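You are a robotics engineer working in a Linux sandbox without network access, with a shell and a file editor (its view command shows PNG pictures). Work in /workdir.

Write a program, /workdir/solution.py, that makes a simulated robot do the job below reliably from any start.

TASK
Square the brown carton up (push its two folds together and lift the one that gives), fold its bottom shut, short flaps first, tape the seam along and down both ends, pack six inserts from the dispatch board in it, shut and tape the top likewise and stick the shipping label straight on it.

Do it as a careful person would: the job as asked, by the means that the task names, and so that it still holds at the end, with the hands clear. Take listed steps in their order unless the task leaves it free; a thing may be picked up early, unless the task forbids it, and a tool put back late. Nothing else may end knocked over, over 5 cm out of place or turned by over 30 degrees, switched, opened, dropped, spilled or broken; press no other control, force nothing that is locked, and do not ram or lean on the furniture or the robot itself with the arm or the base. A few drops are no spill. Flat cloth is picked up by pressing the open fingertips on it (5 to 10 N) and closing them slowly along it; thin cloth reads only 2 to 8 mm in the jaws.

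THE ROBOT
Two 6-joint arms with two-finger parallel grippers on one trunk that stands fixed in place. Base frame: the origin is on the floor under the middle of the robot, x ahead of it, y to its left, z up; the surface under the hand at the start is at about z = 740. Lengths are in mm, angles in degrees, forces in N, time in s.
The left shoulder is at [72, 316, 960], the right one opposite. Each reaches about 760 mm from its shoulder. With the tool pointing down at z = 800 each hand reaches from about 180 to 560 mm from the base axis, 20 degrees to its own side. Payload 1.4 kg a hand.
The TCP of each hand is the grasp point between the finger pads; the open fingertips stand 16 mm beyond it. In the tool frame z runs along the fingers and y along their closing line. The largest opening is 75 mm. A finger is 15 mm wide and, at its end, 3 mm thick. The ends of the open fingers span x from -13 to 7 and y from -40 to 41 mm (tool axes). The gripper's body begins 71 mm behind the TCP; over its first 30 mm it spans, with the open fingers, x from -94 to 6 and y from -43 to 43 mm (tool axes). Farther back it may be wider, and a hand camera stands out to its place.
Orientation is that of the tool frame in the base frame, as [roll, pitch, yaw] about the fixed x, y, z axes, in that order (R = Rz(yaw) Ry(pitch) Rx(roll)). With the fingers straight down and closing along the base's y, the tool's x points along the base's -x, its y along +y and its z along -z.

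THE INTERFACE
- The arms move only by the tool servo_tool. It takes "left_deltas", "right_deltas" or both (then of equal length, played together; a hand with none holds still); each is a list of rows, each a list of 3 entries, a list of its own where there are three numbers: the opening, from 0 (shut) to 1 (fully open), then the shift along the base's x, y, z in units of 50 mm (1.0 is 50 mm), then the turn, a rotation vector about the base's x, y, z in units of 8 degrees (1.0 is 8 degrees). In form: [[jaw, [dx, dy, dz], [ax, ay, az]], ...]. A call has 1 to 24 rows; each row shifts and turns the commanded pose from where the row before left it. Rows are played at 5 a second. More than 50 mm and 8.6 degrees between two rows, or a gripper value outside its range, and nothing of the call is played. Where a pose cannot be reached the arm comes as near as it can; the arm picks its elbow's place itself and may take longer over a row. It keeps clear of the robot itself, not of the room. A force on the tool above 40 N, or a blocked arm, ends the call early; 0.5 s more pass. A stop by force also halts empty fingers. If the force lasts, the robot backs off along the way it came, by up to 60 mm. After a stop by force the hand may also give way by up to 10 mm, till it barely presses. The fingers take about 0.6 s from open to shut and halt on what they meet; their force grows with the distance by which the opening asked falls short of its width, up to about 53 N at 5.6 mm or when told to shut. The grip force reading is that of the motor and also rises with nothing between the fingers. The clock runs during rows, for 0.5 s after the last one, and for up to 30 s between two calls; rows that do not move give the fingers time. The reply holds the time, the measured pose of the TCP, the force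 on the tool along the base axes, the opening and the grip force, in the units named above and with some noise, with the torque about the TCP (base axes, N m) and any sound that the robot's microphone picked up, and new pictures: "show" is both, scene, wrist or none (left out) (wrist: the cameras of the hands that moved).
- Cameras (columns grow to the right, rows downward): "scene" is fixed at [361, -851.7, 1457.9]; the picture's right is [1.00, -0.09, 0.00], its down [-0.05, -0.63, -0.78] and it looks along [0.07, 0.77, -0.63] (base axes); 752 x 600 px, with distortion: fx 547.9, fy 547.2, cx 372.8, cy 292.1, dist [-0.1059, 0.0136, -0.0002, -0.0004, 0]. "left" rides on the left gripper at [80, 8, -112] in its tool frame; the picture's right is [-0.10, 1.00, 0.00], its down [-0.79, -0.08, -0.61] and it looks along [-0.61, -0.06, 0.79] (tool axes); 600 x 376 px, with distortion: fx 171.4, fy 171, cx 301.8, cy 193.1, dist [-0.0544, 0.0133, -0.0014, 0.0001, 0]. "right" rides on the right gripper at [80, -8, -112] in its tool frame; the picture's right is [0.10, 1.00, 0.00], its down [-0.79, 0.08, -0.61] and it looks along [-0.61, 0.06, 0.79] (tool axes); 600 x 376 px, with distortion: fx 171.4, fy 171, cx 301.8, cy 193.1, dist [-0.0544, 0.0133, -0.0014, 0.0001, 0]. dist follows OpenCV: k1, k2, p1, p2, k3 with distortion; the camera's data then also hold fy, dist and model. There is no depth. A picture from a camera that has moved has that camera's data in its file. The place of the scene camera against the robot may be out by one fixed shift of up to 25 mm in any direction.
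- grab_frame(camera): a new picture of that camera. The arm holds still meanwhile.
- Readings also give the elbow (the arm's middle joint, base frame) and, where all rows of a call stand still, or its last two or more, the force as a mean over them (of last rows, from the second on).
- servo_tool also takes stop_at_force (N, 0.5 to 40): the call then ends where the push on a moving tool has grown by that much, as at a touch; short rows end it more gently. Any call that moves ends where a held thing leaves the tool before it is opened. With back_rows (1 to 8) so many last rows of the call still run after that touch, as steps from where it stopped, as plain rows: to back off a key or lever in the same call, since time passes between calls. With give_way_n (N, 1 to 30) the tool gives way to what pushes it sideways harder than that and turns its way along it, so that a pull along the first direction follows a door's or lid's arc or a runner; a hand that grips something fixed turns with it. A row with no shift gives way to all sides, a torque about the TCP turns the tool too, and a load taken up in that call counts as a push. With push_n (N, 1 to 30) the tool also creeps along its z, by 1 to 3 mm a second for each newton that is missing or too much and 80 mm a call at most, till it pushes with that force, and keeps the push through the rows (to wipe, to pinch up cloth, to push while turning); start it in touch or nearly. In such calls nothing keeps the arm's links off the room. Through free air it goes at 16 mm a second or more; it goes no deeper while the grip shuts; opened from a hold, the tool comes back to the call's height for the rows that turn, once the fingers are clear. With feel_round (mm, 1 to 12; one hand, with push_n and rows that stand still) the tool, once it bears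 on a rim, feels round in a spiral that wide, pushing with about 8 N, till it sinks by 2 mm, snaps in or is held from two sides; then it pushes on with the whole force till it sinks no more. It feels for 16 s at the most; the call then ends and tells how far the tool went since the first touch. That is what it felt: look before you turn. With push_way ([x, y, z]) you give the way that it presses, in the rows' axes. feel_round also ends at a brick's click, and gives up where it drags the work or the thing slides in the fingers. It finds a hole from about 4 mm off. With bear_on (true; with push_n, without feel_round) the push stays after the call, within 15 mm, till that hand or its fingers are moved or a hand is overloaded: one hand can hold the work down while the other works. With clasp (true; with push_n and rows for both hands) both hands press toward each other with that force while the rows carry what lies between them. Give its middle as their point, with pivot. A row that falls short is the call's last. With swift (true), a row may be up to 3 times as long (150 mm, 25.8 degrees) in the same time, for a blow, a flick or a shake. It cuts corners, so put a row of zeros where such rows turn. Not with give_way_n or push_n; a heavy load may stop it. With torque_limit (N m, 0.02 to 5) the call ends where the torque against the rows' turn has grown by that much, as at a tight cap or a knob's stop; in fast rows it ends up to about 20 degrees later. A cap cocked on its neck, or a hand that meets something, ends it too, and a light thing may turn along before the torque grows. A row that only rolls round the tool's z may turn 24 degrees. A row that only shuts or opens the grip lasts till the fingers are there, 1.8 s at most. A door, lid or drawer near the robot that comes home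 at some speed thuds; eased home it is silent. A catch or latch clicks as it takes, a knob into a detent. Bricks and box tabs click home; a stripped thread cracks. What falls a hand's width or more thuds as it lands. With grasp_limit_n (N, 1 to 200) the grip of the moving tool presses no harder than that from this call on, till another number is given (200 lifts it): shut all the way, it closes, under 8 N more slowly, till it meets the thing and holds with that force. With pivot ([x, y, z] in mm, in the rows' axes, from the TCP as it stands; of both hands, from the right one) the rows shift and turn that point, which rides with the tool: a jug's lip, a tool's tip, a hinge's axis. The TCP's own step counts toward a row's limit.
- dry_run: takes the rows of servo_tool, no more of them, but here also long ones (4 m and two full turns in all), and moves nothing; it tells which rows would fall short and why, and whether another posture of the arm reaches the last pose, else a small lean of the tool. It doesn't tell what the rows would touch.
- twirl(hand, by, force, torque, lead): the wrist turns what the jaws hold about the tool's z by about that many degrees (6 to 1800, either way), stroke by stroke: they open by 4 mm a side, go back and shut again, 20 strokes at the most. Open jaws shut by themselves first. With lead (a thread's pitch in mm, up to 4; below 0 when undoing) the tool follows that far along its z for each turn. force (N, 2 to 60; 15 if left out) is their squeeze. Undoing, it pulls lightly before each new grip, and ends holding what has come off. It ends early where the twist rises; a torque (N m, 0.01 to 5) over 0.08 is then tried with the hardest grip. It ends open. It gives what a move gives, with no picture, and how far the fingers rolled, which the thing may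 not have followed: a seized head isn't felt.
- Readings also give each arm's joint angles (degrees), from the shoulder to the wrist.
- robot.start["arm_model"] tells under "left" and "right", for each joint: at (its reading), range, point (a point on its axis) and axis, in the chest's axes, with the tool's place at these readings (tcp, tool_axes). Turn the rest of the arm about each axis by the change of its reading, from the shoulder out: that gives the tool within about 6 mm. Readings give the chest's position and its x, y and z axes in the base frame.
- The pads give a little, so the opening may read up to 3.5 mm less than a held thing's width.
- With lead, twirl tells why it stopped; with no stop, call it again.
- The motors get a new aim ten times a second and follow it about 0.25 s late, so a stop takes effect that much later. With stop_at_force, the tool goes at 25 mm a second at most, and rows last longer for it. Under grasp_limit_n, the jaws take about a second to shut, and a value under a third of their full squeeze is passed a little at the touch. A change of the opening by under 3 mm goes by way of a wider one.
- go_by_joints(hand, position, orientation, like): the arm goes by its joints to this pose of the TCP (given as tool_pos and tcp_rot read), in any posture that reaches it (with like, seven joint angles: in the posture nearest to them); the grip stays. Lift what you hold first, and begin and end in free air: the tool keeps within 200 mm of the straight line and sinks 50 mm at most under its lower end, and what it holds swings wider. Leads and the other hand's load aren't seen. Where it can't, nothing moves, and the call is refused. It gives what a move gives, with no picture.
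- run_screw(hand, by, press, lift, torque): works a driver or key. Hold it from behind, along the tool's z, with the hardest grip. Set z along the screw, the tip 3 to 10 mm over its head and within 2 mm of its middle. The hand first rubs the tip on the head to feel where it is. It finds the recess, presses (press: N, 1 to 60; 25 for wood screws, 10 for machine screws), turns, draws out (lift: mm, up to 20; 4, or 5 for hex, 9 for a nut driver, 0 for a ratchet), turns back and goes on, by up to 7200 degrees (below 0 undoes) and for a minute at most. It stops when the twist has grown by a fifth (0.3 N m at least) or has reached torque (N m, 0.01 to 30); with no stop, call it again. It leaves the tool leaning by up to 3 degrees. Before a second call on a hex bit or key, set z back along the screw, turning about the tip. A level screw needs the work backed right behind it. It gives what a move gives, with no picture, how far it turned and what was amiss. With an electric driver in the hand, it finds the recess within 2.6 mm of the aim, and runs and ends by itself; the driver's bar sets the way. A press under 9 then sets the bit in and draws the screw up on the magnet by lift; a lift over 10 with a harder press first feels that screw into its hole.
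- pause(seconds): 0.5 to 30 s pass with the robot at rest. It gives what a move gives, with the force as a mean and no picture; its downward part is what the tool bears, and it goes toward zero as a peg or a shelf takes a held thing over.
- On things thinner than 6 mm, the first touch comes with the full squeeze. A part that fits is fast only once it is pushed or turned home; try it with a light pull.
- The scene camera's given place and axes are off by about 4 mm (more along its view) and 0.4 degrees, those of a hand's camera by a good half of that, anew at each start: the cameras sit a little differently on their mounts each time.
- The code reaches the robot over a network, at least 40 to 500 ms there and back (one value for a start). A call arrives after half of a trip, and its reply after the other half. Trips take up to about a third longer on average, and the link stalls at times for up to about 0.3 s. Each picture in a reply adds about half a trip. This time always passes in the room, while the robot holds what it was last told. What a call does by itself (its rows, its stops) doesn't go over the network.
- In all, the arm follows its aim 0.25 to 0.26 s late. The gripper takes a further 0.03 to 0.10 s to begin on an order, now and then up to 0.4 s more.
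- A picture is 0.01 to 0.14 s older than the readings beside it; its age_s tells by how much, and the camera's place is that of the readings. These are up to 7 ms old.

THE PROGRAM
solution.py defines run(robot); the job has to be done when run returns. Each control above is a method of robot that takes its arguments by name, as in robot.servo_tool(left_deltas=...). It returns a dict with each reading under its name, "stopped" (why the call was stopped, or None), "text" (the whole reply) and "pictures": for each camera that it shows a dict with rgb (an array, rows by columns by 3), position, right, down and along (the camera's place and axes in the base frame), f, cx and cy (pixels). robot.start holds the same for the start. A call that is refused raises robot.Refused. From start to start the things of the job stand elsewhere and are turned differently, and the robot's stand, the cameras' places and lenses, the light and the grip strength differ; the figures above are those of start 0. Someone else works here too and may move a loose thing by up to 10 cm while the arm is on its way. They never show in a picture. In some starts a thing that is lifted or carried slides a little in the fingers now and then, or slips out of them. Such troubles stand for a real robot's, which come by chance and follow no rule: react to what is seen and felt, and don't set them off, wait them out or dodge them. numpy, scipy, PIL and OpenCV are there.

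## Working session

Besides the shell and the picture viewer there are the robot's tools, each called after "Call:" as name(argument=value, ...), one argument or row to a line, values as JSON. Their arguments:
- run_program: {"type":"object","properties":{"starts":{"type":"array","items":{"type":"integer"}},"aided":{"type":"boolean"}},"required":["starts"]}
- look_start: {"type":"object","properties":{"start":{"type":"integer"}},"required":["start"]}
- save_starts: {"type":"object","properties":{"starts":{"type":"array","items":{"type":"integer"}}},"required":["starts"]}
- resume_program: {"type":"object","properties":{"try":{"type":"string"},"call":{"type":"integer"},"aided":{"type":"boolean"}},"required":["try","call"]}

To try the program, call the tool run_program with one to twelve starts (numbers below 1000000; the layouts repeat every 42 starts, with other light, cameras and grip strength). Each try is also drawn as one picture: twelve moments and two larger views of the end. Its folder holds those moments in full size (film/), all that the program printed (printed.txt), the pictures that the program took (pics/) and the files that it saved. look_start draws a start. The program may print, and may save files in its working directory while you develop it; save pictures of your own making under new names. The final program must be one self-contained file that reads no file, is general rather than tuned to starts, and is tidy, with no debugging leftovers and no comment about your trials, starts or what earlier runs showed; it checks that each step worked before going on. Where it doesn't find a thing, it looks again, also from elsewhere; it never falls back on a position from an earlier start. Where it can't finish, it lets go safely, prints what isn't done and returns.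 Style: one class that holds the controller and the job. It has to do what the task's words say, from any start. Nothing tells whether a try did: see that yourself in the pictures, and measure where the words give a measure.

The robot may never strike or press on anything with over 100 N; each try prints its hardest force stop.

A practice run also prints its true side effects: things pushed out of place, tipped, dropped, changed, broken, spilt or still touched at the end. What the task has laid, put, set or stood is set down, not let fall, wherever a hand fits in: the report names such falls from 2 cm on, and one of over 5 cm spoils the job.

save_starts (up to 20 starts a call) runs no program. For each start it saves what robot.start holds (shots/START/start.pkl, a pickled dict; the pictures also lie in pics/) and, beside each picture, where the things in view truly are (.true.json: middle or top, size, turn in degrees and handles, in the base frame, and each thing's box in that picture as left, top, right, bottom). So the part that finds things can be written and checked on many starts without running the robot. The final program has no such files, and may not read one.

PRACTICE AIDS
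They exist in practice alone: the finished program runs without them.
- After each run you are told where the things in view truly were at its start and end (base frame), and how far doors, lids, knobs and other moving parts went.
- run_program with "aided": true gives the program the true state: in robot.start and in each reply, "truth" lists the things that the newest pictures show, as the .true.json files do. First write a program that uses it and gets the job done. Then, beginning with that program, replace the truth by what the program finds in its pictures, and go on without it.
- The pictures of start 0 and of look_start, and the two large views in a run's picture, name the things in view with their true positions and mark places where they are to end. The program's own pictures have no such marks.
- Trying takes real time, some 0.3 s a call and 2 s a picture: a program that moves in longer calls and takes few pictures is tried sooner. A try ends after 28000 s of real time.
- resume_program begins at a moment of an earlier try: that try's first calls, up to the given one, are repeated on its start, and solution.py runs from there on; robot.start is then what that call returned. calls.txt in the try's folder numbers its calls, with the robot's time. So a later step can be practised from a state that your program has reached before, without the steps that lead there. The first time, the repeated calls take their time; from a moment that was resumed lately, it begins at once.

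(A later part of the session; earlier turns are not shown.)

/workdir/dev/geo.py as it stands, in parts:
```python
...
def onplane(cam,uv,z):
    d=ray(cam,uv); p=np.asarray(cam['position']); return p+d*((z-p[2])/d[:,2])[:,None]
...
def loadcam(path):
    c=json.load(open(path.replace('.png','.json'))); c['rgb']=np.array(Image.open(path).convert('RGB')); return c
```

View /workdir/runs/004_start0/film.png

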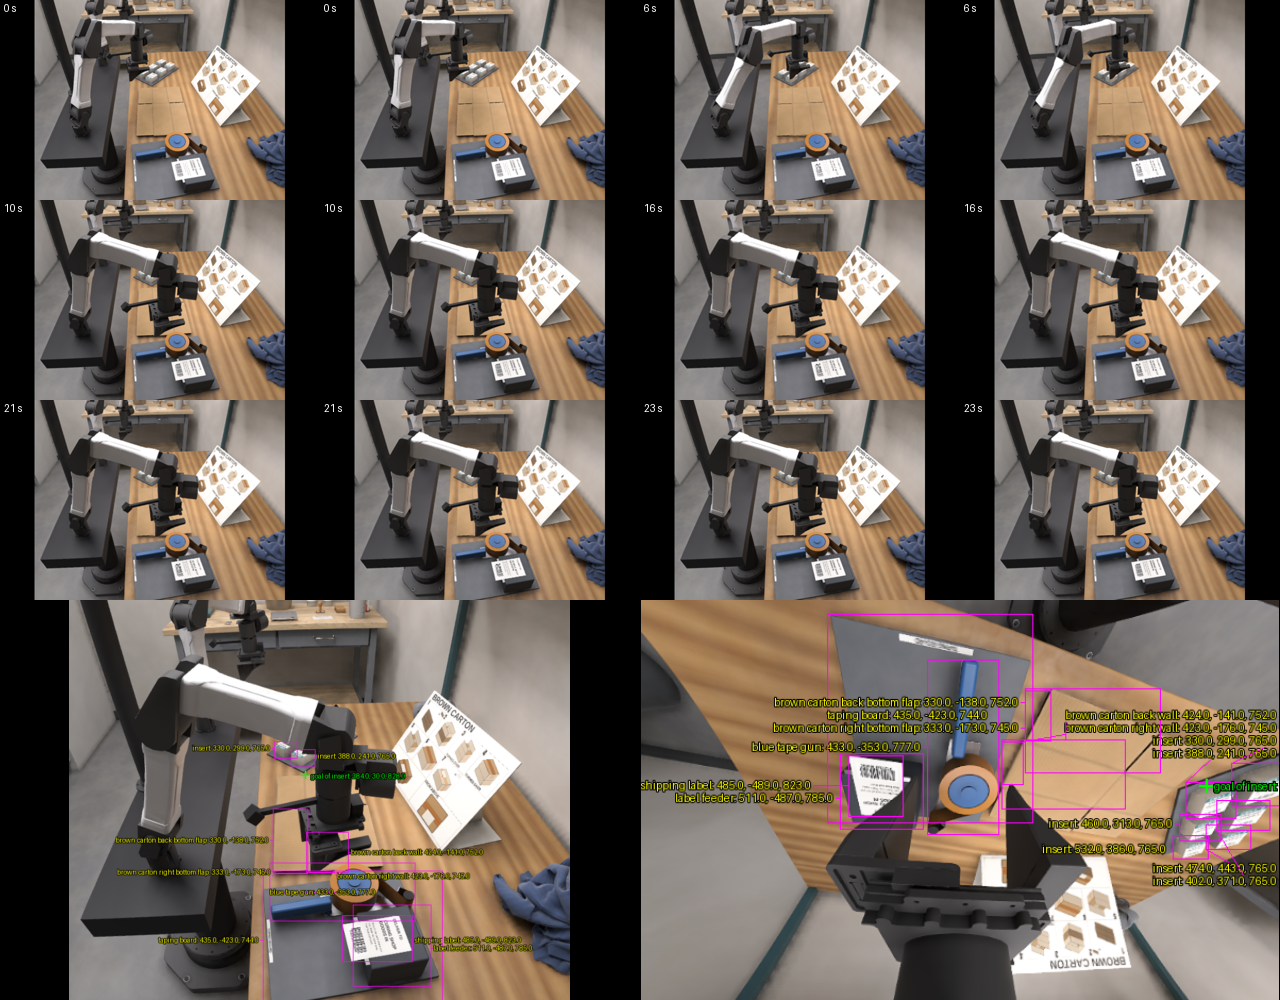

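```bash
cd /workdir/dev; cat > kin.py <<'EOF'
import numpy as np
from scipy.spatial.transform import Rotation as Rot
A=np.array
def unit(v): v=np.asarray(v,float); return v/np.linalg.norm(v)
def rot(axis,deg): return Rot.from_rotvec(unit(axis)*np.radians(deg)).as_matrix()
def T(R=np.eye(3),p=(0,0,0)):
    M=np.eye(4); M[:3,:3]=R; M[:3,3]=p; return M
def inv(M): return T(M[:3,:3].T,-M[:3,:3].T@M[:3,3])
def ap(M,P): return np.asarray(P,float)@M[:3,:3].T+M[:3,3]
def frame(z,x=None,y=None):
    z=unit(z)
    if x is not None:
        x=unit(np.asarray(x,float)-z*np.dot(x,z)); y=np.cross(z,x)
    else:
        y=unit(np.asarray(y,float)-z*np.dot(y,z)); x=np.cross(y,z)
    return np.stack([x,y,z],1)
X,Y,Z=np.eye(3)
DOWN=frame(-Z,x=-X)
LO=A([-148,-88,2,-88,2,-118.]); HI=A([173,118,175,88,178,118.])
L1,L2,L3,SH=264.0,252.2,74.1,20.0
WR=A([-44.0,0,-166.2])
FA=13.77
def ik(h,M):
    """joints (6), and points shoulder, elbow, j4, wrist; None if out of reach"""
    s=1 if h=='left' else -1
    R=M[:3,:3]; W=ap(M,WR); b=A([60,300*s,960.])
    d=W-b; a=np.arctan2(d[1],d[0]); r=A([np.cos(a),np.sin(a),0]); n=np.cross(Z,r)
    z=R[:,2]; u=unit(z-n*(z@n))
    q5=np.degrees(np.arcsin(np.clip(z@n,-1,1)))
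    J4=W-L3*u; S=b+SH*r; e=J4-S; D=np.linalg.norm(e)
    over=D-(L1+L2)
    D=np.clip(D,30,L1+L2-1e-6)
    el=np.arctan2(e[2],e@r); al=np.arccos(np.clip((L1*L1+D*D-L2*L2)/(2*L1*D),-1,1))
    up=el+al; E=S+L1*(np.cos(up)*r+np.sin(up)*Z)
    f=J4-E; fa=np.degrees(np.arctan2(f[2],f@r))
    q2=90-np.degrees(up); q3=90-q2-fa+FA
    q4=(fa-FA)-np.degrees(np.arctan2(u[2],u@r)); q4=(q4+180)%360-180
    a5=np.cross(u,n)
    q6=np.degrees(np.arctan2(np.cross(-a5,R[:,0])@z,-a5@R[:,0]))
    q=A([-s*np.degrees(a),q2,q3,q4,90+s*q5,-s*q6])
    return q,(S,E,J4,W),over
def margin(h,M):
    q,_,over=ik(h,M)
    return min(np.min(np.minimum(q-LO,HI-q)),-over)
def fk_model(m,q7):
    M=np.eye(4)
    for at,pt,ax,q in zip(m['at'],m['point'],m['axis'],q7):
        if np.linalg.norm(ax)<.5: continue
        R=rot(ax,q-at); M=M@T(R,A(pt)-R@A(pt))
    return T(p=(0,0,960))@M@T(A(m['tool_axes']).T,m['tcp'])
if __name__=='__main__':
    import pickle
    np.set_printoptions(precision=1,suppress=True)
    S=pickle.load(open('../shots/0/start.pkl','rb'))
    rng=np.random.default_rng(0)
    for h in ['left','right']:
        m=S['arm_model'][h]
        for k in range(4):
            q=A(m['at'])+rng.normal(0,25,7)*(k>0); q[2]=0
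            M=fk_model(m,q); print(h,np.delete(q,2),ik(h,M)[0])
EOF
python3 kin.py
```

```text
left [-51.9   1.6 107.6  71.   90.3 -51.1] [-51.9   1.6 107.6  71.   90.3 -51.1]
left [-28.2 -16.   92.   72.1  32.2 -56.6] [-28.2 -16.   92.   72.   32.2 -56.5]
left [-83.1 -16.7  99.7  81.3 116.4 -54.3] [-83.1 -16.7  99.7  81.3 116.4 -54.3]
left [-17.8 -15.  130.2  73.4  71.7 -74.1] [-17.8 -15.  130.2  73.4  71.7 -74.1]
right [47.4 22.2 81.6 75.8 89.2 46. ] [47.4 22.2 81.6 75.8 89.2 46. ]
right [ 56.2   5.8 101.2 113.1  57.7  83.8] [ 56.3   5.8 101.2 113.1  57.7  83.8]
right [ 81.   41.7  73.8 112.3 138.2  91. ] [ 81.   41.7  73.7 112.3 138.2  91. ]
right [80.2 31.1 81.5 92.2 57.  55.9] [80.2 31.1 81.5 92.2 57.  55.9]
```

```bash
cd /workdir/dev; cat >> kin.py <<'EOF'
EOF
python3 - <<'EOF'
s=open('kin.py').read()
s=s.replace("def fk_model(",'''def fk(h,q):
    s=1 if h=='left' else -1
    a=np.radians(-s*q[0]); r=A([np.cos(a),np.sin(a),0]); n=np.cross(Z,r)
    d=lambda deg: np.cos(np.radians(deg))*r+np.sin(np.radians(deg))*Z
    up=90-q[1]; fa=up-q[2]+FA; u=d(fa-FA-q[3])
    W=A([60,300*s,960.])+SH*r+L1*d(up)+L2*d(fa)+L3*u
    b=np.radians(s*(q[4]-90)); z=np.cos(b)*u+np.sin(b)*n
    R=frame(z,x=rot(z,-s*q[5])@np.cross(n,u))
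    return T(R,W-R@WR)
def fk_model(''').replace("np.delete(q,2),ik(h,M)[0])","np.delete(q,2),ik(h,M)[0],abs(fk(h,np.delete(q,2))-M).max())")
open('kin.py','w').write(s)
EOF
python3 kin.py
cat > ctl.py <<'EOF'
import numpy as np, time, pickle, os
from kin import *
np.set_printoptions(precision=1,suppress=True,linewidth=150)
H=('left','right')
def lerp(M0,M1,t,piv=None):
    rv=Rot.from_matrix(M1[:3,:3]@M0[:3,:3].T).as_rotvec()
    R=Rot.from_rotvec(rv*t).as_matrix()@M0[:3,:3]
    piv=np.zeros(3) if piv is None else np.asarray(piv,float)
    return T(R,ap(M0,piv)*(1-t)+ap(M1,piv)*t-R@piv)
def gap(M0,M1):
    return np.linalg.norm(M1[:3,3]-M0[:3,3]),np.degrees(Rot.from_matrix(M1[:3,:3]@M0[:3,:3].T).magnitude())
def shift(M,d): M=M.copy(); M[:3,3]+=d; return M
class Ctl:
    def __init__(s,robot):
        s.robot=robot; s.r=robot.start; s.n=0; s.pics=dict(robot.start['pictures']); s.truth={}
        s.cmd={h:s.pose(h) for h in H}; s.jaw={h:min(1,s.r[h+'_opening']/75) for h in H}
        s.t0=time.time(); s.note(s.r)
    def note(s,r):
        for t in r.get('truth') or []:
            if t['name']!='insert': s.truth[t['name']]=t
        s.pics.update(r.get('pictures') or {})
    def call(s,name,**k):
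        r=getattr(s.robot,name)(**k); s.n+=1; s.note(r)
        if 't' in r: s.r=r
        return r
    def save(s,name):
        d={k:v for k,v in s.__dict__.items() if k not in('robot','pics')}
        pickle.dump(d,open(name+'.pkl','wb')); print('== checkpoint',name,'call',s.n,'t',s.r['t'],'real',round(time.time()-s.t0))
    def load(s,run,name):
        d=pickle.load(open(f'/workdir/runs/{run}/{name}.pkl','rb')); d.pop('t0'); d.pop('r'); s.__dict__.update(d)
    def pose(s,h): return T(Rot.from_euler('xyz',s.r[h+'_tcp_rot'],degrees=True).as_matrix(),s.r[h+'_tool_pos'])
    def force(s,h): return A(s.r.get(h+'_mean force',s.r[h+'_ft_force']))
    def log(s,tag,hs=H):
        o=f'[{s.n}] {tag} t={s.r["t"]}'
        for h in hs:
            P=s.pose(h); o+=f' | {h[0]} p{P[:3,3]} e{P[:3,3]-s.cmd[h][:3,3]} a{gap(P,s.cmd[h])[1]:.1f} F{s.force(h)} o{s.r[h+"_opening"]}'
        print(o, s.r['stopped'] or '', s.extra())
    def extra(s):
        return [l for l in s.r['text'].split('\n') if not l.startswith(('t:','left_','right_','chest','left joints','right joints'))] or ''
    def play(s,paths,jaws={},**k):
        """paths: hand -> list of poses"""
        n=max(len(p) for p in paths.values()); show=k.pop('show',None)
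        for i in range(0,n,24):
            kw=dict(k); 
            for h,p in paths.items():
                rows=[]
                for j in range(i,min(n,i+24)):
                    M=p[min(j,len(p)-1)]; C=s.cmd[h]
                    if h in jaws: s.jaw[h]=float(jaws[h][min(j,len(jaws[h])-1)]) if np.ndim(jaws[h]) else float(jaws[h])
                    rows.append([s.jaw[h],((M[:3,3]-C[:3,3])/50).tolist(),(np.degrees(Rot.from_matrix(M[:3,:3]@C[:3,:3].T).as_rotvec())/8).tolist()])
                    s.cmd[h]=M
                kw[h+'_deltas']=rows
            if show and i+24>=n: kw['show']=show
            r=s.call('servo_tool',**kw)
            if r['stopped']:
                s.log('STOP')
                for h in paths: s.cmd[h]=s.pose(h)
                return False
        return True
    def line(s,h,Ms,step=30,turn=7,piv=None):
        out=[]; C=s.cmd[h]
        for M in Ms:
            d,a=gap(C,M); n=max(1,int(np.ceil(max(d/step,a/turn))))
            out+=[lerp(C,M,(i+1)/n,piv) for i in range(n)]; C=M
        return out
    def jline(s,h,M,step=40,turn=8):
        q0,q1=ik(h,s.cmd[h])[0],ik(h,M)[0]
        if margin(h,M)<0: print('UNREACHABLE',h,q1,ik(h,M)[2])
        n=1
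        while True:
            P=[fk(h,q0+(q1-q0)*i/n) for i in range(n+1)]; P[0]=s.cmd[h]
            if all(d<=step and a<=turn for d,a in map(gap,P[:-1],P[1:])): return P[1:]
            n+=1
    def go(s,left=None,right=None,jaws={},step=30,turn=7,joint=False,hold=0,piv=None,**k):
        paths={}
        for h,M in (('left',left),('right',right)):
            if M is None: continue
            if joint: paths[h]=s.jline(h,M)
            else:
                Ms=M if isinstance(M,list) else [M]
                for m in Ms:
                    if margin(h,m)<0: print('UNREACHABLE',h,ik(h,m)[0],ik(h,m)[2])
                paths[h]=s.line(h,Ms,step,turn,piv)
            paths[h]+=[paths[h][-1]]*hold
        return s.play(paths,jaws,**k)
    def grip(s,h,j,n=1,**k): return s.play({h:[s.cmd[h]]*n},{h:j},**k)
    def snap(s,*cams):
        from PIL import Image
        for c in cams:
            s.call('grab_frame',camera=c)
        return s.pics[cams[-1]]
    def keep(s,name,*cams):
        from PIL import Image
        s.snap(*cams)
        for c in cams:
            Image.fromarray(s.pics[c]['rgb']).save(f'{name}_{c}.png')
            pickle.dump(dict(cam=s.pics[c],r={k:v for k,v in s.r.items() if k not in('pictures',)},truth=dict(s.truth),cmd=dict(s.cmd)),open(f'{name}_{c}.pk','wb'))
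    def angles(s):
        o=' '.join(f"{k[13:].replace(' bottom flap','B').replace(' top flap','T').replace(' wall','W')}={v['now']:.0f}" for k,v in sorted(s.truth.items()) if 'now' in v)
        c=s.truth.get('brown carton'); i=s.truth.get('brown carton inside')
        print('   ',o,c and (c['centre'],c['yaw'],c['tilt']),i and i['top'])
def campose(pos,target,up,h='right'):
    """tool pose whose camera stands at pos, with tool z toward the target"""
    R=frame(A(target,float)-pos,x=up)
    return T(R,A(pos,float)-R@A([80,8 if h=='left' else -8,-112]))
EOF
cat > /workdir/solution.py <<'EOF'
import sys; sys.path.insert(0,'/workdir/dev')
from ctl import *
def run(robot):
    c=Ctl(robot)
    def view(name,h,pos,target,up):
        M=campose(A(pos,float),target,up,h); print(name,M[:3,3],ik(h,M)[0],margin(h,M))
        if margin(h,M)<0: return
        c.go(**{h:M},joint=True,hold=1); c.log(name,[h]); c.keep(name,h)
    view('g1','right',[450,-350,1000],[450,-350,740],-X)
    view('g2','right',[500,-340,965],[520,-340,740],-X)
    view('g3','right',[540,-340,965],[560,-340,740],-X)
    c.go(right=T(DOWN,[400,-400,950]),joint=True)
    view('c1','left',[450,100,1020],[720,80,900],Z)
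    view('c2','left',[450,0,1020],[720,-80,900],Z)
    view('c3','left',[450,0,920],[660,-80,810],Z)
    c.keep('s','scene')
EOF
cd /workdir/dev; python3 -c "
from ctl import *
for n,h,p,t,u in [(1,'right',[450,-350,1000],[450,-350,740],-X),(2,'right',[500,-340,965],[520,-340,740],-X),(3,'right',[540,-340,965],[560,-340,740],-X),(4,'left',[450,100,1020],[720,80,900],Z),(5,'left',[450,0,1020],[720,-80,900],Z),(5,'left',[450,0,920],[660,-80,810],Z)]:
    M=campose(A(p,float),t,u,h); print(M[:3,3],ik(h,M)[0],margin(h,M))
from geo import *
cam=loadcam('../shots/0/pics/000_scene.png')
print(onplane(cam,[[470,247],[558,379],[648,358]],742))
"
```

```text
left [-51.9   1.6 107.6  71.   90.3 -51.1] [-51.9   1.6 107.6  71.   90.3 -51.1] 0.07802096292846272
left [-28.2 -16.   92.   72.1  32.2 -56.6] [-28.2 -16.   92.   72.   32.2 -56.5] 0.11963905547338527
left [-83.1 -16.7  99.7  81.3 116.4 -54.3] [-83.1 -16.7  99.7  81.3 116.4 -54.3] 0.07800314110329509
left [-17.8 -15.  130.2  73.4  71.7 -74.1] [-17.8 -15.  130.2  73.4  71.7 -74.1] 0.1189033374260191
right [47.4 22.2 81.6 75.8 89.2 46. ] [47.4 22.2 81.6 75.8 89.2 46. ] 0.03582876180050221
right [ 56.2   5.8 101.2 113.1  57.7  83.8] [ 56.3   5.8 101.2 113.1  57.7  83.8] 0.04916352925734202
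right [ 81.   41.7  73.8 112.3 138.2  91. ] [ 81.   41.7  73.7 112.3 138.2  91. ] 0.10181079302977025
right [80.2 31.1 81.5 92.2 57.  55.9] [80.2 31.1 81.5 92.2 57.  55.9] 0.0610136864455626
[ 530. -342.  888.] [-4.7 71.2 13.8 95.  90.  -4.7] -7.303931273321041
[ 589.6 -332.   860.5] [-3.3 74.9 13.8 86.2 89.7 -3.3] -35.92810408383514
[ 629.6 -332.   860.5] [-3.1 75.9 13.8 85.2 89.7 -3. ] -74.5793149259083
[520.4 102.8 901.5] [  32.4   31.9  133.7  -48.9  115.6 -167.8] -49.76452769876201
[521.  -12.7 902.5] [  41.6   39.   119.7  -43.5  113.  -169.6] -51.601082489663895
[514.  -15.8 798.9] [  40.8   56.9  117.3  -56.6  107.8 -170.9] -52.938809679905205
[[ 676.6  173.2  742. ]
 [ 740.7 -242.7  742. ]
 [ 928.8 -210.4  742. ]]
```

```bash
cd /workdir/dev; cat > /workdir/solution.py <<'EOF'
import sys; sys.path.insert(0,'/workdir/dev')
from ctl import *
V=[('g1','right',[380,-350,1000],[420,-350,740],-X),('g2','right',[440,-340,965],[500,-340,740],-X),('g3','right',[450,-320,960],[580,-330,770],-X),('g4','right',[330,-380,930],[340,-380,770],-X),
('c0','right',[400,-400,1060],[420,-400,740],-X),
('c1','left',[540,110,990],[730,80,880],-Z),('c2','left',[540,0,990],[740,-60,880],-Z),('c3','left',[520,20,920],[700,-40,800],-Z)]
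def run(robot):
    c=Ctl(robot)
    def view(name,h,pos,target,up):
        M=campose(A(pos,float),target,up,h); print(name,M[:3,3],ik(h,M)[0],margin(h,M))
        if margin(h,M)<0: return
        c.go(**{h:M},joint=True,hold=1); c.log(name,[h]); c.keep(name,h)
    for v in V: view(*v)
    c.keep('s','scene','right')
EOF
cd /workdir; python3 -c "
from solution import *
for n,h,p,t,u in V:
    M=campose(A(p,float),t,u,h); print(n,M[:3,3],ik(h,M)[0],margin(h,M), ap(M,[-94,0,-71]))
"
```

```text
g1 [ 476.1 -342.   901.5] [-5.5 35.8 74.4 61.1 89.2 -5.5] 26.936941014255183 [ 558.2 -342.   985.9]
g2 [ 546.2 -332.   877.4] [-3.8 48.  59.4 57.7 89.  -3.6] 30.25732988030228 [ 618.7 -332.   970.2]
g3 [ 579.2 -314.5  912.3] [-0.7 34.9 78.2 32.4 92.1 -2.3] 55.57135254599859 [ 616.8 -308.6 1023.8]
g4 [ 416.8 -372.   823.2] [-10.5  33.9  96.6  46.   89.4 -10.4] 42.00754812475938 [ 506.2 -372.   899.9]
c0 [ 486.8 -392.   953.2] [-11.3  49.7  39.2  87.6  89.3 -11.3] 0.3597359391915802 [ 576.2 -392.  1029.9]
c1 [ 674.    80.7 1003.8] [ 22.1  48.4  49.2  22.8 101.4   6.6] 24.497895779815735 [ 659.2   83.1 1120.7]
c2 [ 668.3  -46.9 1008.6] [ 32.5  67.8  13.8  37.1 104.    7.5] -15.727701649047503 [ 650.1  -41.4 1124.8]
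c3 [647.8 -31.  927.7] [ 31.7  58.9  45.5  18.7 101.1   7.2] 19.609321622862808 [ 638.6  -28.  1045.1]
```

```bash
cd /workdir; sed -i "s/('c1','left',\[540,110,990\],\[730,80,880\],-Z),('c2','left',\[540,0,990\],\[740,-60,880\],-Z),('c3','left',\[520,20,920\],\[700,-40,800\],-Z)/('c1','left',[560,110,960],[760,80,900],-Z),('c3','left',[540,20,880],[720,-40,800],-Z)/; s/\[400,-400,1060\],\[420,-400,740\]/[300,-400,1060],[340,-400,740]/" solution.py;  python3 -c "
from solution import *
for n,h,p,t,u in V:
    M=campose(A(p,float),t,u,h); print(n,M[:3,3],ik(h,M)[0],margin(h,M), ap(M,[-94,0,-71]))
"
```

```text
g1 [ 476.1 -342.   901.5] [-5.5 35.8 74.4 61.1 89.2 -5.5] 26.936941014255183 [ 558.2 -342.   985.9]
g2 [ 546.2 -332.   877.4] [-3.8 48.  59.4 57.7 89.  -3.6] 30.25732988030228 [ 618.7 -332.   970.2]
g3 [ 579.2 -314.5  912.3] [-0.7 34.9 78.2 32.4 92.1 -2.3] 55.57135254599859 [ 616.8 -308.6 1023.8]
g4 [ 416.8 -372.   823.2] [-10.5  33.9  96.6  46.   89.4 -10.4] 42.00754812475938 [ 506.2 -372.   899.9]
c0 [ 393.3 -392.   958.8] [-14.5  19.2  86.   67.8  88.2 -14.4] 20.155284487979827 [ 477.7 -392.  1040.9]
c1 [ 687.5   82.8 1004.8] [ 22.1  43.   69.2  -5.3 103.    3.9] 59.251272561178894 [ 646.6   88.9 1115.2]
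c3 [664.9 -30.1 910.2] [ 31.1  57.3  59.7  -3.7 101.7   5. ] 40.94144315499534 [ 637.4  -20.9 1024.4]
```

Call:
run_program(
  starts=[0],
  aided=true,
)

```text
start 0: the program ran to its end; ended at 23 s after 17 calls; force stops 0; side effects: none; picture: runs/005_start0/film.png
truly, at the start (base frame, mm): brown carton middle [429.0, 29.0, 742.0], turned -92.0 degrees; insert middle [388.0, 241.0, 765.0], turned 134.0 degrees; brown carton inside top [384.0, 30.0, 828.0], turned -92.0 degrees; insert middle [330.0, 299.0, 765.0], turned 136.0 degrees; insert middle [474.0, 443.0, 765.0], turned 133.0 degrees; insert middle [460.0, 313.0, 765.0], turned 135.0 degrees; insert middle [402.0, 371.0, 765.0], turned 137.0 degrees; insert middle [532.0, 386.0, 765.0], turned 136.0 degrees; shipping label middle [485.0, -489.0, 823.0], turned -86.0 degrees; brown carton front bottom flap middle [335.0, 32.0, 742.0], turned to 0.0 degrees (shut 90.0, open 0.0); brown carton left bottom flap middle [340.0, 67.0, 749.0], turned to 0.0 degrees (shut 90.0, open 0.0); brown carton back bottom flap middle [330.0, -138.0, 752.0], turned to 0.0 degrees (shut 90.0, open 0.0); brown carton right bottom flap middle [333.0, -173.0, 745.0], turned to -0.0 degrees (shut 90.0, open 0.0); brown carton left wall middle [430.0, 64.0, 749.0], turned to 2.0 degrees (shut 90.0, open 0.0); brown carton back wall middle [424.0, -141.0, 752.0], turned to 178.0 degrees (shut 90.0, open 0.0); brown carton right wall middle [423.0, -176.0, 745.0], turned to 2.0 degrees (shut 90.0, open 0.0)
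truly, at the end (base frame, mm): insert middle [388.0, 241.0, 765.0], turned 134.0 degrees; brown carton inside top [384.0, 30.0, 828.0], turned -92.0 degrees; insert middle [330.0, 299.0, 765.0], turned 136.0 degrees; insert middle [474.0, 443.0, 765.0], turned 133.0 degrees; insert middle [460.0, 313.0, 765.0], turned 135.0 degrees; insert middle [402.0, 371.0, 765.0], turned 137.0 degrees; insert middle [532.0, 386.0, 765.0], turned 136.0 degrees; shipping label middle [485.0, -489.0, 823.0], turned -86.0 degrees; leaflet middle [784.0, -4.0, 873.0], turned -81.0 degrees; blue tape gun middle [426.0, -355.0, 777.0], turned 8.0 degrees; taping board middle [435.0, -423.0, 744.0], turned -86.0 degrees; label feeder middle [511.0, -487.0, 785.0], turned -86.0 degrees; brown carton left top flap middle [520.0, 62.0, 749.0], turned to 0.0 degrees (shut 90.0, open 0.0); brown carton back top flap middle [518.0, -143.0, 752.0], turned to 0.0 degrees (shut 90.0, open 0.0); brown carton right top flap middle [513.0, -178.0, 745.0], turned to -0.0 degrees (shut 90.0, open 0.0); brown carton left wall middle [430.0, 64.0, 749.0], turned to 2.0 degrees (shut 90.0, open 0.0)
truly, parts that move: brown carton front bottom flap turns from 90 (shut) to 0 (open) degrees: 0 at the start, 0 to 0 on the way, 0 at the end; brown carton left bottom flap turns from 90 (shut) to 0 (open) degrees: 0 at the start, 0 to 0 on the way, 0 at the end; brown carton back bottom flap turns from 90 (shut) to 0 (open) degrees: 0 at the start, 0 to 0 on the way, 0 at the end; brown carton right bottom flap turns from 90 (shut) to 0 (open) degrees: -0 at the start, -0 to -0 on the way, -0 at the end; brown carton left wall turns from 90 (shut) to 0 (open) degrees: 2 at the start, 2 to 2 on the way,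 2 at the end; brown carton back wall turns from 90 (shut) to 0 (open) degrees: 178 at the start, 178 to 178 on the way, 178 at the end; brown carton right wall turns from 90 (shut) to 0 (open) degrees: 2 at the start, 2 to 2 on the way, 2 at the end; brown carton right top flap turns from 90 (shut) to 0 (open) degrees: -0 at the start, -0 to -0 on the way, -0 at the end
g1 [ 476.1 -342.   901.5] [-5.5 35.8 74.4 61.1 89.2 -5.5] 26.936941014255183
[1] g1 t=3.2 | r p[ 466.2 -343.7  905. ] e[-9.9 -1.7  3.5] a1.4 F[-4.8  0.5 -0.6] o75.0  
g2 [ 546.2 -332.   877.4] [-3.8 48.  59.4 57.7 89.  -3.6] 30.25732988030228
[3] g2 t=5.0 | r p[ 536.6 -336.7  878.9] e[-9.6 -4.7  1.5] a1.3 F[-5.6 -0.4 -0.7] o75.0  
g3 [ 579.2 -314.5  912.3] [-0.7 34.9 78.2 32.4 92.1 -2.3] 55.57135254599859
[5] g3 t=7.1 | r p[ 577.2 -315.3  903.5] e[-2.  -0.8 -8.8] a1.8 F[ 5.2 -0.6  1.3] o75.0  
g4 [ 416.8 -372.   823.2] [-10.5  33.9  96.6  46.   89.4 -10.4] 42.00754812475938
[7] g4 t=9.8 | r p[ 428.5 -372.   818. ] e[11.7  0.  -5.2] a1.6 F[ 5.2 -0.1 -0.4] o75.0  
c0 [ 393.3 -392.   958.8] [-14.5  19.2  86.   67.8  88.2 -14.4] 20.155284487979827
[9] c0 t=12.0 | r p[ 394.3 -389.9  948.9] e[ 1.   2.1 -9.9] a1.1 F[ 0.2  0.8 -2.2] o75.0  
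c1 [ 687.5   82.8 1004.8] [ 22.1  43.   69.2  -5.3 103.    3.9] 59.251272561178894
[12] c1 t=19.0 | l p[ 680.5   84.1 1004.9] e[-7.   1.3  0.1] a1.8 F[-6.7  2.4 -1. ] o75.0  
c3 [664.9 -30.1 910.2] [ 31.1  57.3  59.7  -3.7 101.7   5. ] 40.94144315499534
[14] c3 t=21.3 | l p[661.4 -26.7 911.1] e[-3.5  3.4  0.9] a1.0 F[-6.8  3.8  0.2] o75.0
```

```bash
cd /workdir/dev; cat > mont.py <<'EOF'
import sys
from PIL import Image, ImageDraw
def mont(files,cols=2,scale=1.0,out='/tmp/m.png',crop=None):
    ims=[Image.open(f).convert('RGB') for f in files]
    if crop: ims=[i.crop(crop) for i in ims]
    ims=[i.resize((int(i.width*scale),int(i.height*scale)),Image.LANCZOS) for i in ims]
    w=max(i.width for i in ims); h=max(i.height for i in ims)
    W=Image.new('RGB',(w*cols,h*((len(ims)+cols-1)//cols)))
    for k,(i,f) in enumerate(zip(ims,files)):
        ImageDraw.Draw(i).text((4,4),f.split('/')[-1],fill=(255,255,0)); W.paste(i,((k%cols)*w,(k//cols)*h))
    W.save(out)
if __name__=='__main__':
    a=sys.argv[1:]; crop=None
    if ',' in a[2]: crop=tuple(map(int,a.pop(2).split(',')))
    mont(a[2:],int(a[0]),float(a[1]),crop=crop)
EOF
cd ../runs/005_start0; python3 ../../dev/mont.py 2 2.4 130,0,470,260 g1_right.png g2_right.png g3_right.png g4_right.png; cp /tmp/m.png /tmp/m2.png;  python3 ../../dev/mont.py 1 2 c1_left.png c3_left.png
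```

```text
(no output)
```

View /tmp/m2.png

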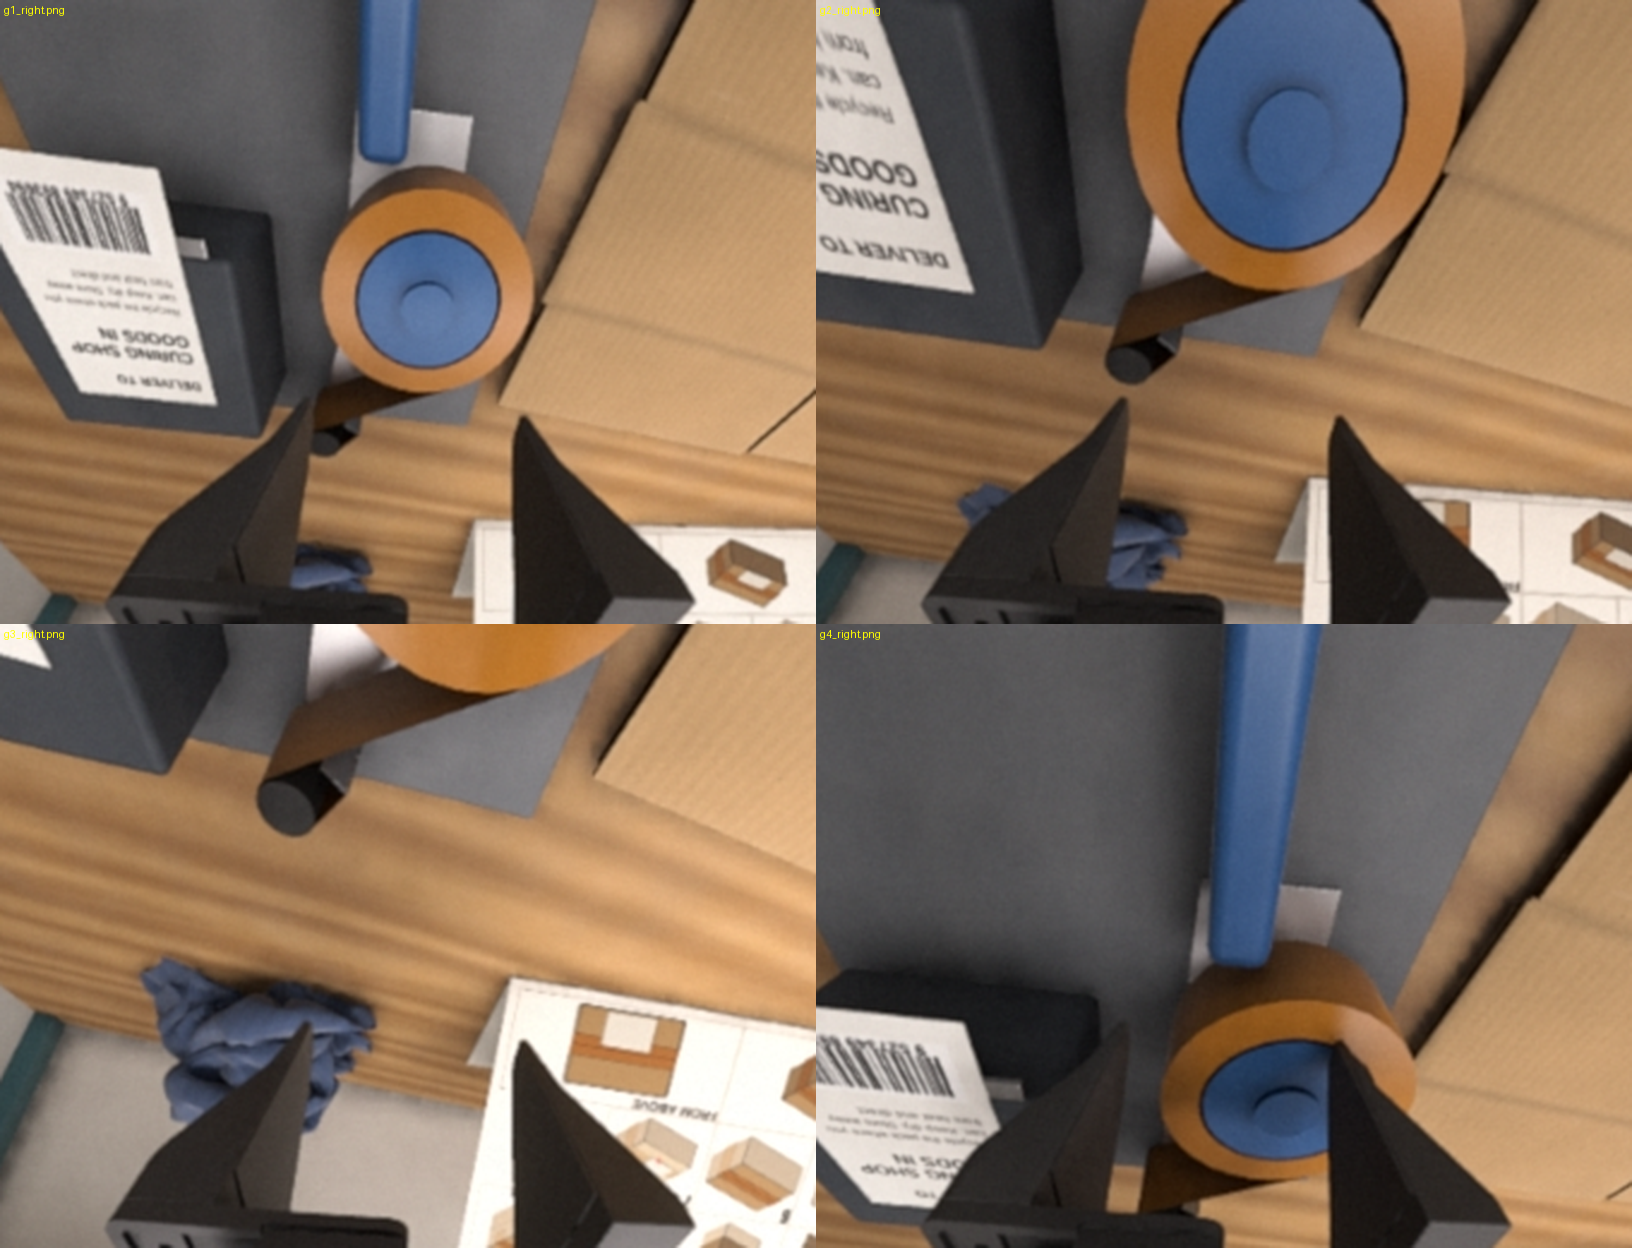

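View /tmp/m.png

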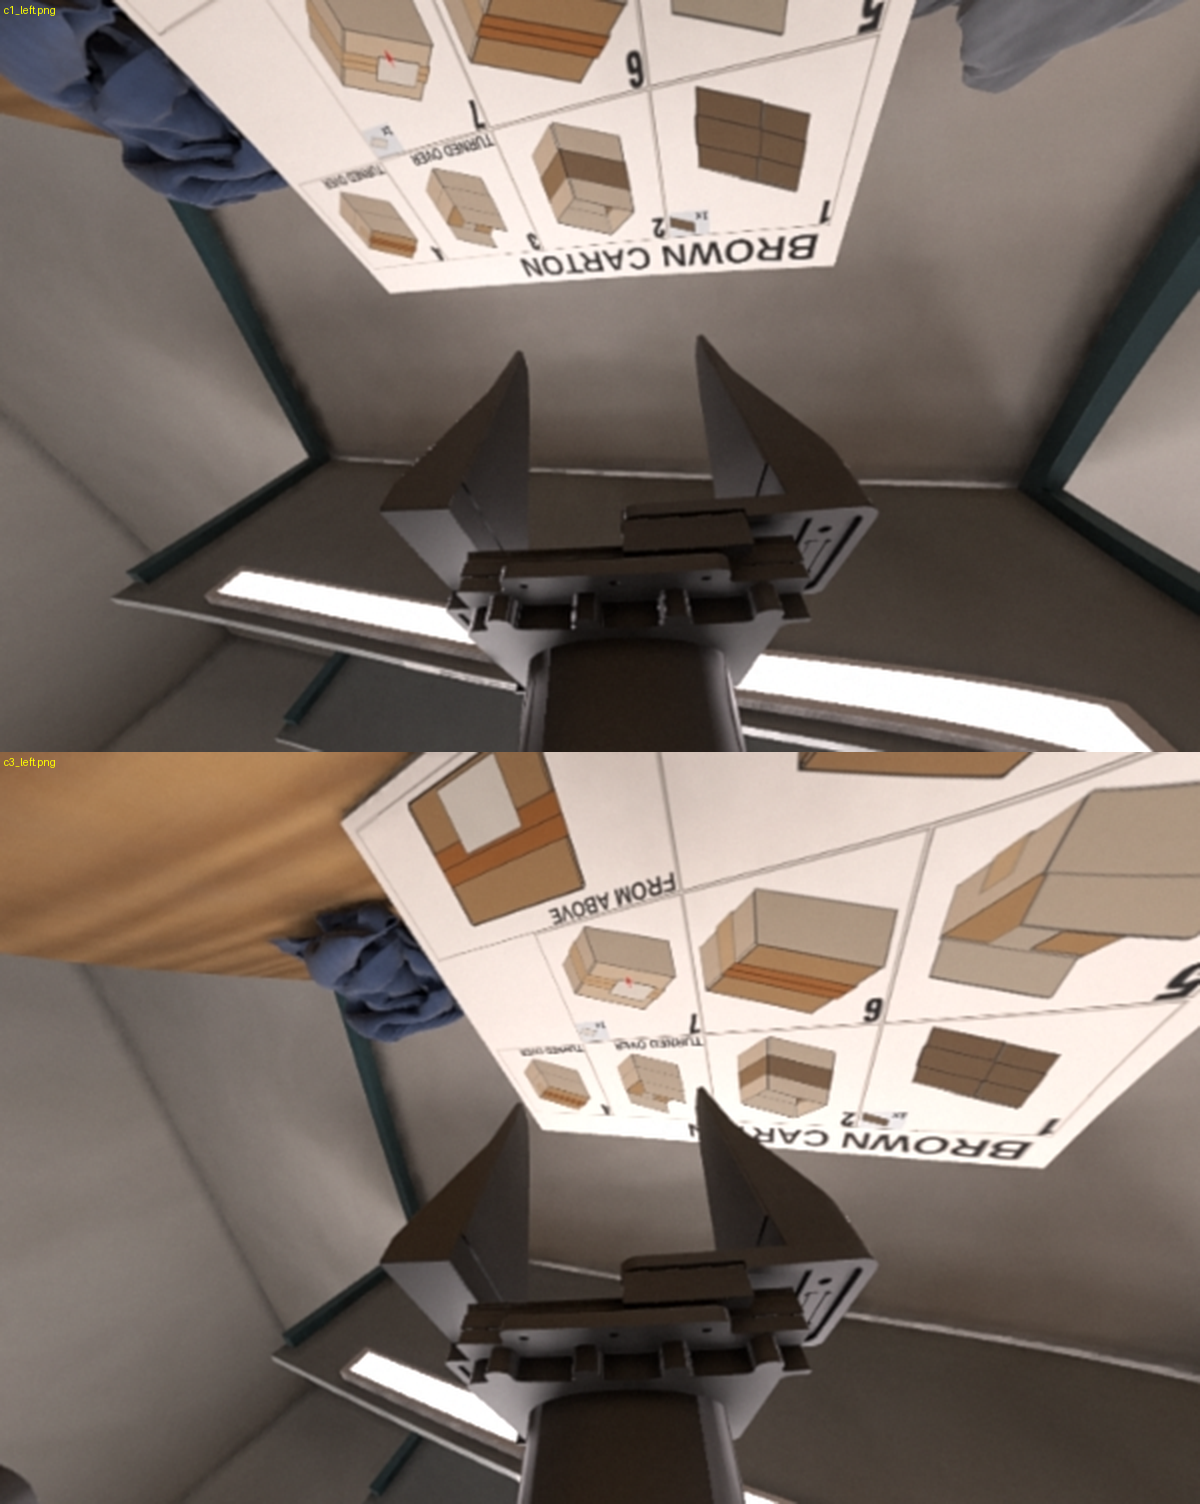

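```bash
cd /workdir; cat > solution.py <<'EOF'
import sys; sys.path.insert(0,'/workdir/dev')
from ctl import *
TIP=A([-3,0,16.])
def tip(R,p): return T(R,A(p,float)-R@TIP)
def run(robot):
    c=Ctl(robot)
    Rl=rot(X,-35)@DOWN; Rr=rot(X,8)@DOWN
    Lf=A([425,149,741.]); Rf=A([392,-260,741.])
    c.go(tip(Rl,Lf+[0,18,90]),tip(Rr,Rf+[0,-16,120]),jaws=dict(left=0,right=0),joint=True,hold=1); c.log('above'); c.keep('a','scene','left','right')
    c.go(tip(Rl,Lf+[0,18,15]),tip(Rr,Rf+[0,-16,15]),step=15,hold=2); c.log('near')
    for i in range(3):
        c.go(shift(c.cmd['left'],[0,0,-8]),shift(c.cmd['right'],[0,0,-8]),step=4,hold=2); c.log('down')
    c.keep('b','scene','left','right'); c.angles()
    c.go(shift(c.cmd['left'],[0,0,6]),shift(c.cmd['right'],[0,0,8]),step=4,hold=2); c.log('up')
    for i in range(4):
        c.go(shift(c.cmd['left'],[0,-6,0]),shift(c.cmd['right'],[0,7,0]),step=4,hold=2); c.log('in'); c.snap('scene'); c.angles()
    c.keep('c','scene','left','right')
    c.save('pressed')
    P0=c.cmd['right'].copy()
    for a in [8,16,30,45,60,75,90]:
        t=np.radians(a)
        c.go(right=shift(P0,[0,170*(1-np.cos(t)),170*np.sin(t)]),step=8,hold=2); c.log(f'arc{a}'); c.keep(f'd{a}','scene','left'); c.angles()
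    c.save('up')
    c.go(right=shift(c.cmd['right'],[0,-60,10]),step=8,hold=2); c.log('back'); c.keep('e','scene','left'); c.angles()
    c.go(right=shift(c.cmd['right'],[0,-100,40]),step=8,hold=2); c.log('back'); c.keep('f','scene','left'); c.angles()
EOF
```

```text
(no output)
```

Call:
run_program(
  starts=[0],
  aided=true,
)

```text
start 0: the program ran to its end; ended at 56 s after 50 calls; force stops 0; side effects: pk carton is still touched; picture: runs/006_start0/film.png
truly, at the start (base frame, mm): brown carton middle [429.0, 29.0, 742.0], turned -92.0 degrees; insert middle [388.0, 241.0, 765.0], turned 134.0 degrees; brown carton inside top [384.0, 30.0, 828.0], turned -92.0 degrees; insert middle [330.0, 299.0, 765.0], turned 136.0 degrees; insert middle [474.0, 443.0, 765.0], turned 133.0 degrees; insert middle [460.0, 313.0, 765.0], turned 135.0 degrees; insert middle [402.0, 371.0, 765.0], turned 137.0 degrees; insert middle [532.0, 386.0, 765.0], turned 136.0 degrees; shipping label middle [485.0, -489.0, 823.0], turned -86.0 degrees; brown carton front bottom flap middle [335.0, 32.0, 742.0], turned to 0.0 degrees (shut 90.0, open 0.0); brown carton left bottom flap middle [340.0, 67.0, 749.0], turned to 0.0 degrees (shut 90.0, open 0.0); brown carton back bottom flap middle [330.0, -138.0, 752.0], turned to 0.0 degrees (shut 90.0, open 0.0); brown carton right bottom flap middle [333.0, -173.0, 745.0], turned to -0.0 degrees (shut 90.0, open 0.0); brown carton left wall middle [430.0, 64.0, 749.0], turned to 2.0 degrees (shut 90.0, open 0.0); brown carton back wall middle [424.0, -141.0, 752.0], turned to 178.0 degrees (shut 90.0, open 0.0); brown carton right wall middle [423.0, -176.0, 745.0], turned to 2.0 degrees (shut 90.0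, open 0.0)
truly, at the end (base frame, mm): brown carton middle [428.0, 27.0, 742.0], turned -94.0 degrees; insert middle [388.0, 241.0, 765.0], turned 134.0 degrees; brown carton inside top [383.0, 31.0, 828.0], turned -94.0 degrees; insert middle [330.0, 299.0, 765.0], turned 136.0 degrees; insert middle [474.0, 443.0, 765.0], turned 133.0 degrees; insert middle [460.0, 313.0, 765.0], turned 135.0 degrees; insert middle [402.0, 371.0, 765.0], turned 137.0 degrees; insert middle [532.0, 386.0, 765.0], turned 136.0 degrees; shipping label middle [485.0, -489.0, 823.0], turned -86.0 degrees; brown carton left wall middle [431.0, 73.0, 785.0], turned to 27.5 degrees (shut 90.0, open 0.0); brown carton left bottom flap middle [341.0, 79.0, 785.0], turned to 0.0 degrees (shut 90.0, open 0.0); brown carton left top flap middle [521.0, 66.0, 785.0], turned to 0.0 degrees (shut 90.0, open 0.0); brown carton front bottom flap middle [334.0, 34.0, 742.0], turned to 0.2 degrees (shut 90.0, open 0.0); brown carton back wall middle [417.0, -123.0, 824.0], turned to 152.5 degrees (shut 90.0, open 0.0); dispatch board middle [434.0, 345.0, 744.0], turned 135.0 degrees; brown carton back bottom flap middle [323.0, -116.0, 824.0], turned to 0.0 degrees (shut 90.0, open 0.0)
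truly, parts that move: brown carton front bottom flap turns from 90 (shut) to 0 (open) degrees: 0 at the start, 0 to 0.2 on the way, 0.2 at the end; brown carton left bottom flap turns from 90 (shut) to 0 (open) degrees: 0 at the start, 0 to 0 on the way, 0 at the end; brown carton back bottom flap turns from 90 (shut) to 0 (open) degrees: 0 at the start, 0 to 0 on the way, 0 at the end; brown carton right bottom flap turns from 90 (shut) to 0 (open) degrees: -0 at the start, -0 to -0 on the way, -0 at the end; brown carton left wall turns from 90 (shut) to 0 (open) degrees: 2 at the start, 2 to 89.2 on the way, 27.5 at the end; brown carton back wall turns from 90 (shut) to 0 (open) degrees: 178 at the start, 90.8 to 178 on the way, 152.5 at the end; brown carton right wall turns from 90 (shut) to 0 (open) degrees: 2 at the start, 2 to 89.2 on the way, 72 at the end; brown carton left top flap turns from 90 (shut) to 0 (open) degrees: 0 at the start, 0 to 0 on the way, 0 at the end
94.0, 0) [384.0, 35.0, 829.0]
[27] arc16 t=29.0 | l p[426.2 162.3 753.4] e[ 4.2 10.1  2.3] a1.1 F[1.1 3.8 2.8] o0.0 | r p[ 379.9 -257.4  788.8] e[ -9.1 -13.8 -13.9] a2.9 F[-0.1 -3.1 -3. ] o0.0  
    backB=0 backW=178 frontB=0 leftB=0 leftT=0 leftW=2 rightB=-0 rightT=-0 rightW=2 ([428.0, 31.0, 749.0], -94.0, 4) [384.0, 40.0, 836.0]
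[30] arc30 t=32.4 | l p[426.2 162.3 753.4] e[ 4.2 10.1  2.3] a1.2 F[1.1 3.8 2.3] o0.0 | r p[ 380.  -250.8  827.5] e[ -9.  -23.3 -13.3] a4.7 F[-0.1 -5.9 -2. ] o0.0  
    backB=0 backW=178 frontB=0 leftB=0 leftT=0 leftW=2 rightB=-0 rightT=-0 rightW=2 ([428.0, 32.0, 760.0], -95.0, 9) [384.0, 49.0, 846.0]
[33] arc45 t=35.8 | l p[426.2 162.4 753.3] e[ 4.2 10.2  2.2] a1.2 F[1.1 3.9 2.5] o0.0 | r p[ 377.7 -240.1  865.6] e[-11.3 -39.7 -10.5] a8.1 F[-0.6 -9.3 -0.9] o0.0  
    backB=0 backW=176 frontB=0 leftB=0 leftT=0 leftW=4 rightB=-0 rightT=-0 rightW=4 ([427.0, 34.0, 769.0], -95.0, 13) [384.0, 58.0, 854.0]
[36] arc60 t=39.2 | l p[426.2 162.4 753.3] e[ 4.2 10.2  2.2] a1.2 F[0.9 4.1 2.5] o0.0 | r p[ 384.  -192.7  893.2] e[ -5.  -27.5  -9.9] a6.0 F[-0.5 -4.8  0.1] o0.0  
    backB=0 backW=128 frontB=0 leftB=0 leftT=0 leftW=52 rightB=-0 rightT=-0 rightW=52 ([427.0, 31.0, 742.0], -95.0, 0) [383.0, 34.0, 829.0]
[39] arc75 t=42.6 | l p[426.2 162.4 753.3] e[ 4.2 10.2  2.2] a1.2 F[0.9 3.6 2.9] o0.0 | r p[ 387.3 -139.9  921. ] e[ -1.7 -15.7   0.9] a2.7 F[-4.7 -4.3 -0.8] o0.0  
    backB=0 backW=107 frontB=0 leftB=0 leftT=0 leftW=73 rightB=-0 rightT=-0 rightW=73 ([427.0, 30.0, 743.0], -95.0, 0) [383.0, 33.0, 829.0]
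[42] arc90 t=46.1 | l p[426.2 162.4 753.4] e[ 4.2 10.2  2.3] a1.2 F[0.4 3.9 3. ] o0.0 | r p[390.  -94.  929.1] e[  1.  -13.8   3.3] a2.1 F[-5.1 -4.5 -1.2] o0.0  
    backB=0 backW=91 frontB=0 leftB=0 leftT=0 leftW=89 rightB=-0 rightT=-0 rightW=89 ([426.0, 30.0, 743.0], -95.0, 1) [382.0, 33.0, 830.0]
== checkpoint up call 44 t 46.1 real 124
[45] back t=49.9 | l p[426.2 162.3 753.4] e[ 4.2 10.1  2.3] a1.2 F[0.5 3.8 2.8] o0.0 | r p[ 391.1 -142.2  927.6] e[ 2.1 -2.  -8.2] a2.0 F[4.7 1.8 0.7] o0.0  
    backB=0 backW=108 frontB=0 leftB=0 leftT=0 leftW=72 rightB=-0 rightT=-0 rightW=72 ([427.0, 30.0, 745.0], -95.0, 1) [384.0, 35.0, 832.0]
[48] back t=55.0 | l p[425.3 159.4 753.5] e[3.3 7.2 2.4] a1.1 F[0.4 1.9 2.5] o0.0 | r p[ 387.4 -239.1  963.7] e[ -1.6   1.1 -12.1] a2.2 F[ 0.2  1.1 -2.1] o0.0  
    backB=0 backW=152 frontB=0 frontT=0 leftB=0 leftT=0 leftW=28 rightB=-0 rightT=-0 rightW=72 ([428.0, 27.0, 742.0], -94.0, 0) [383.0, 31.0, 828.0]
```

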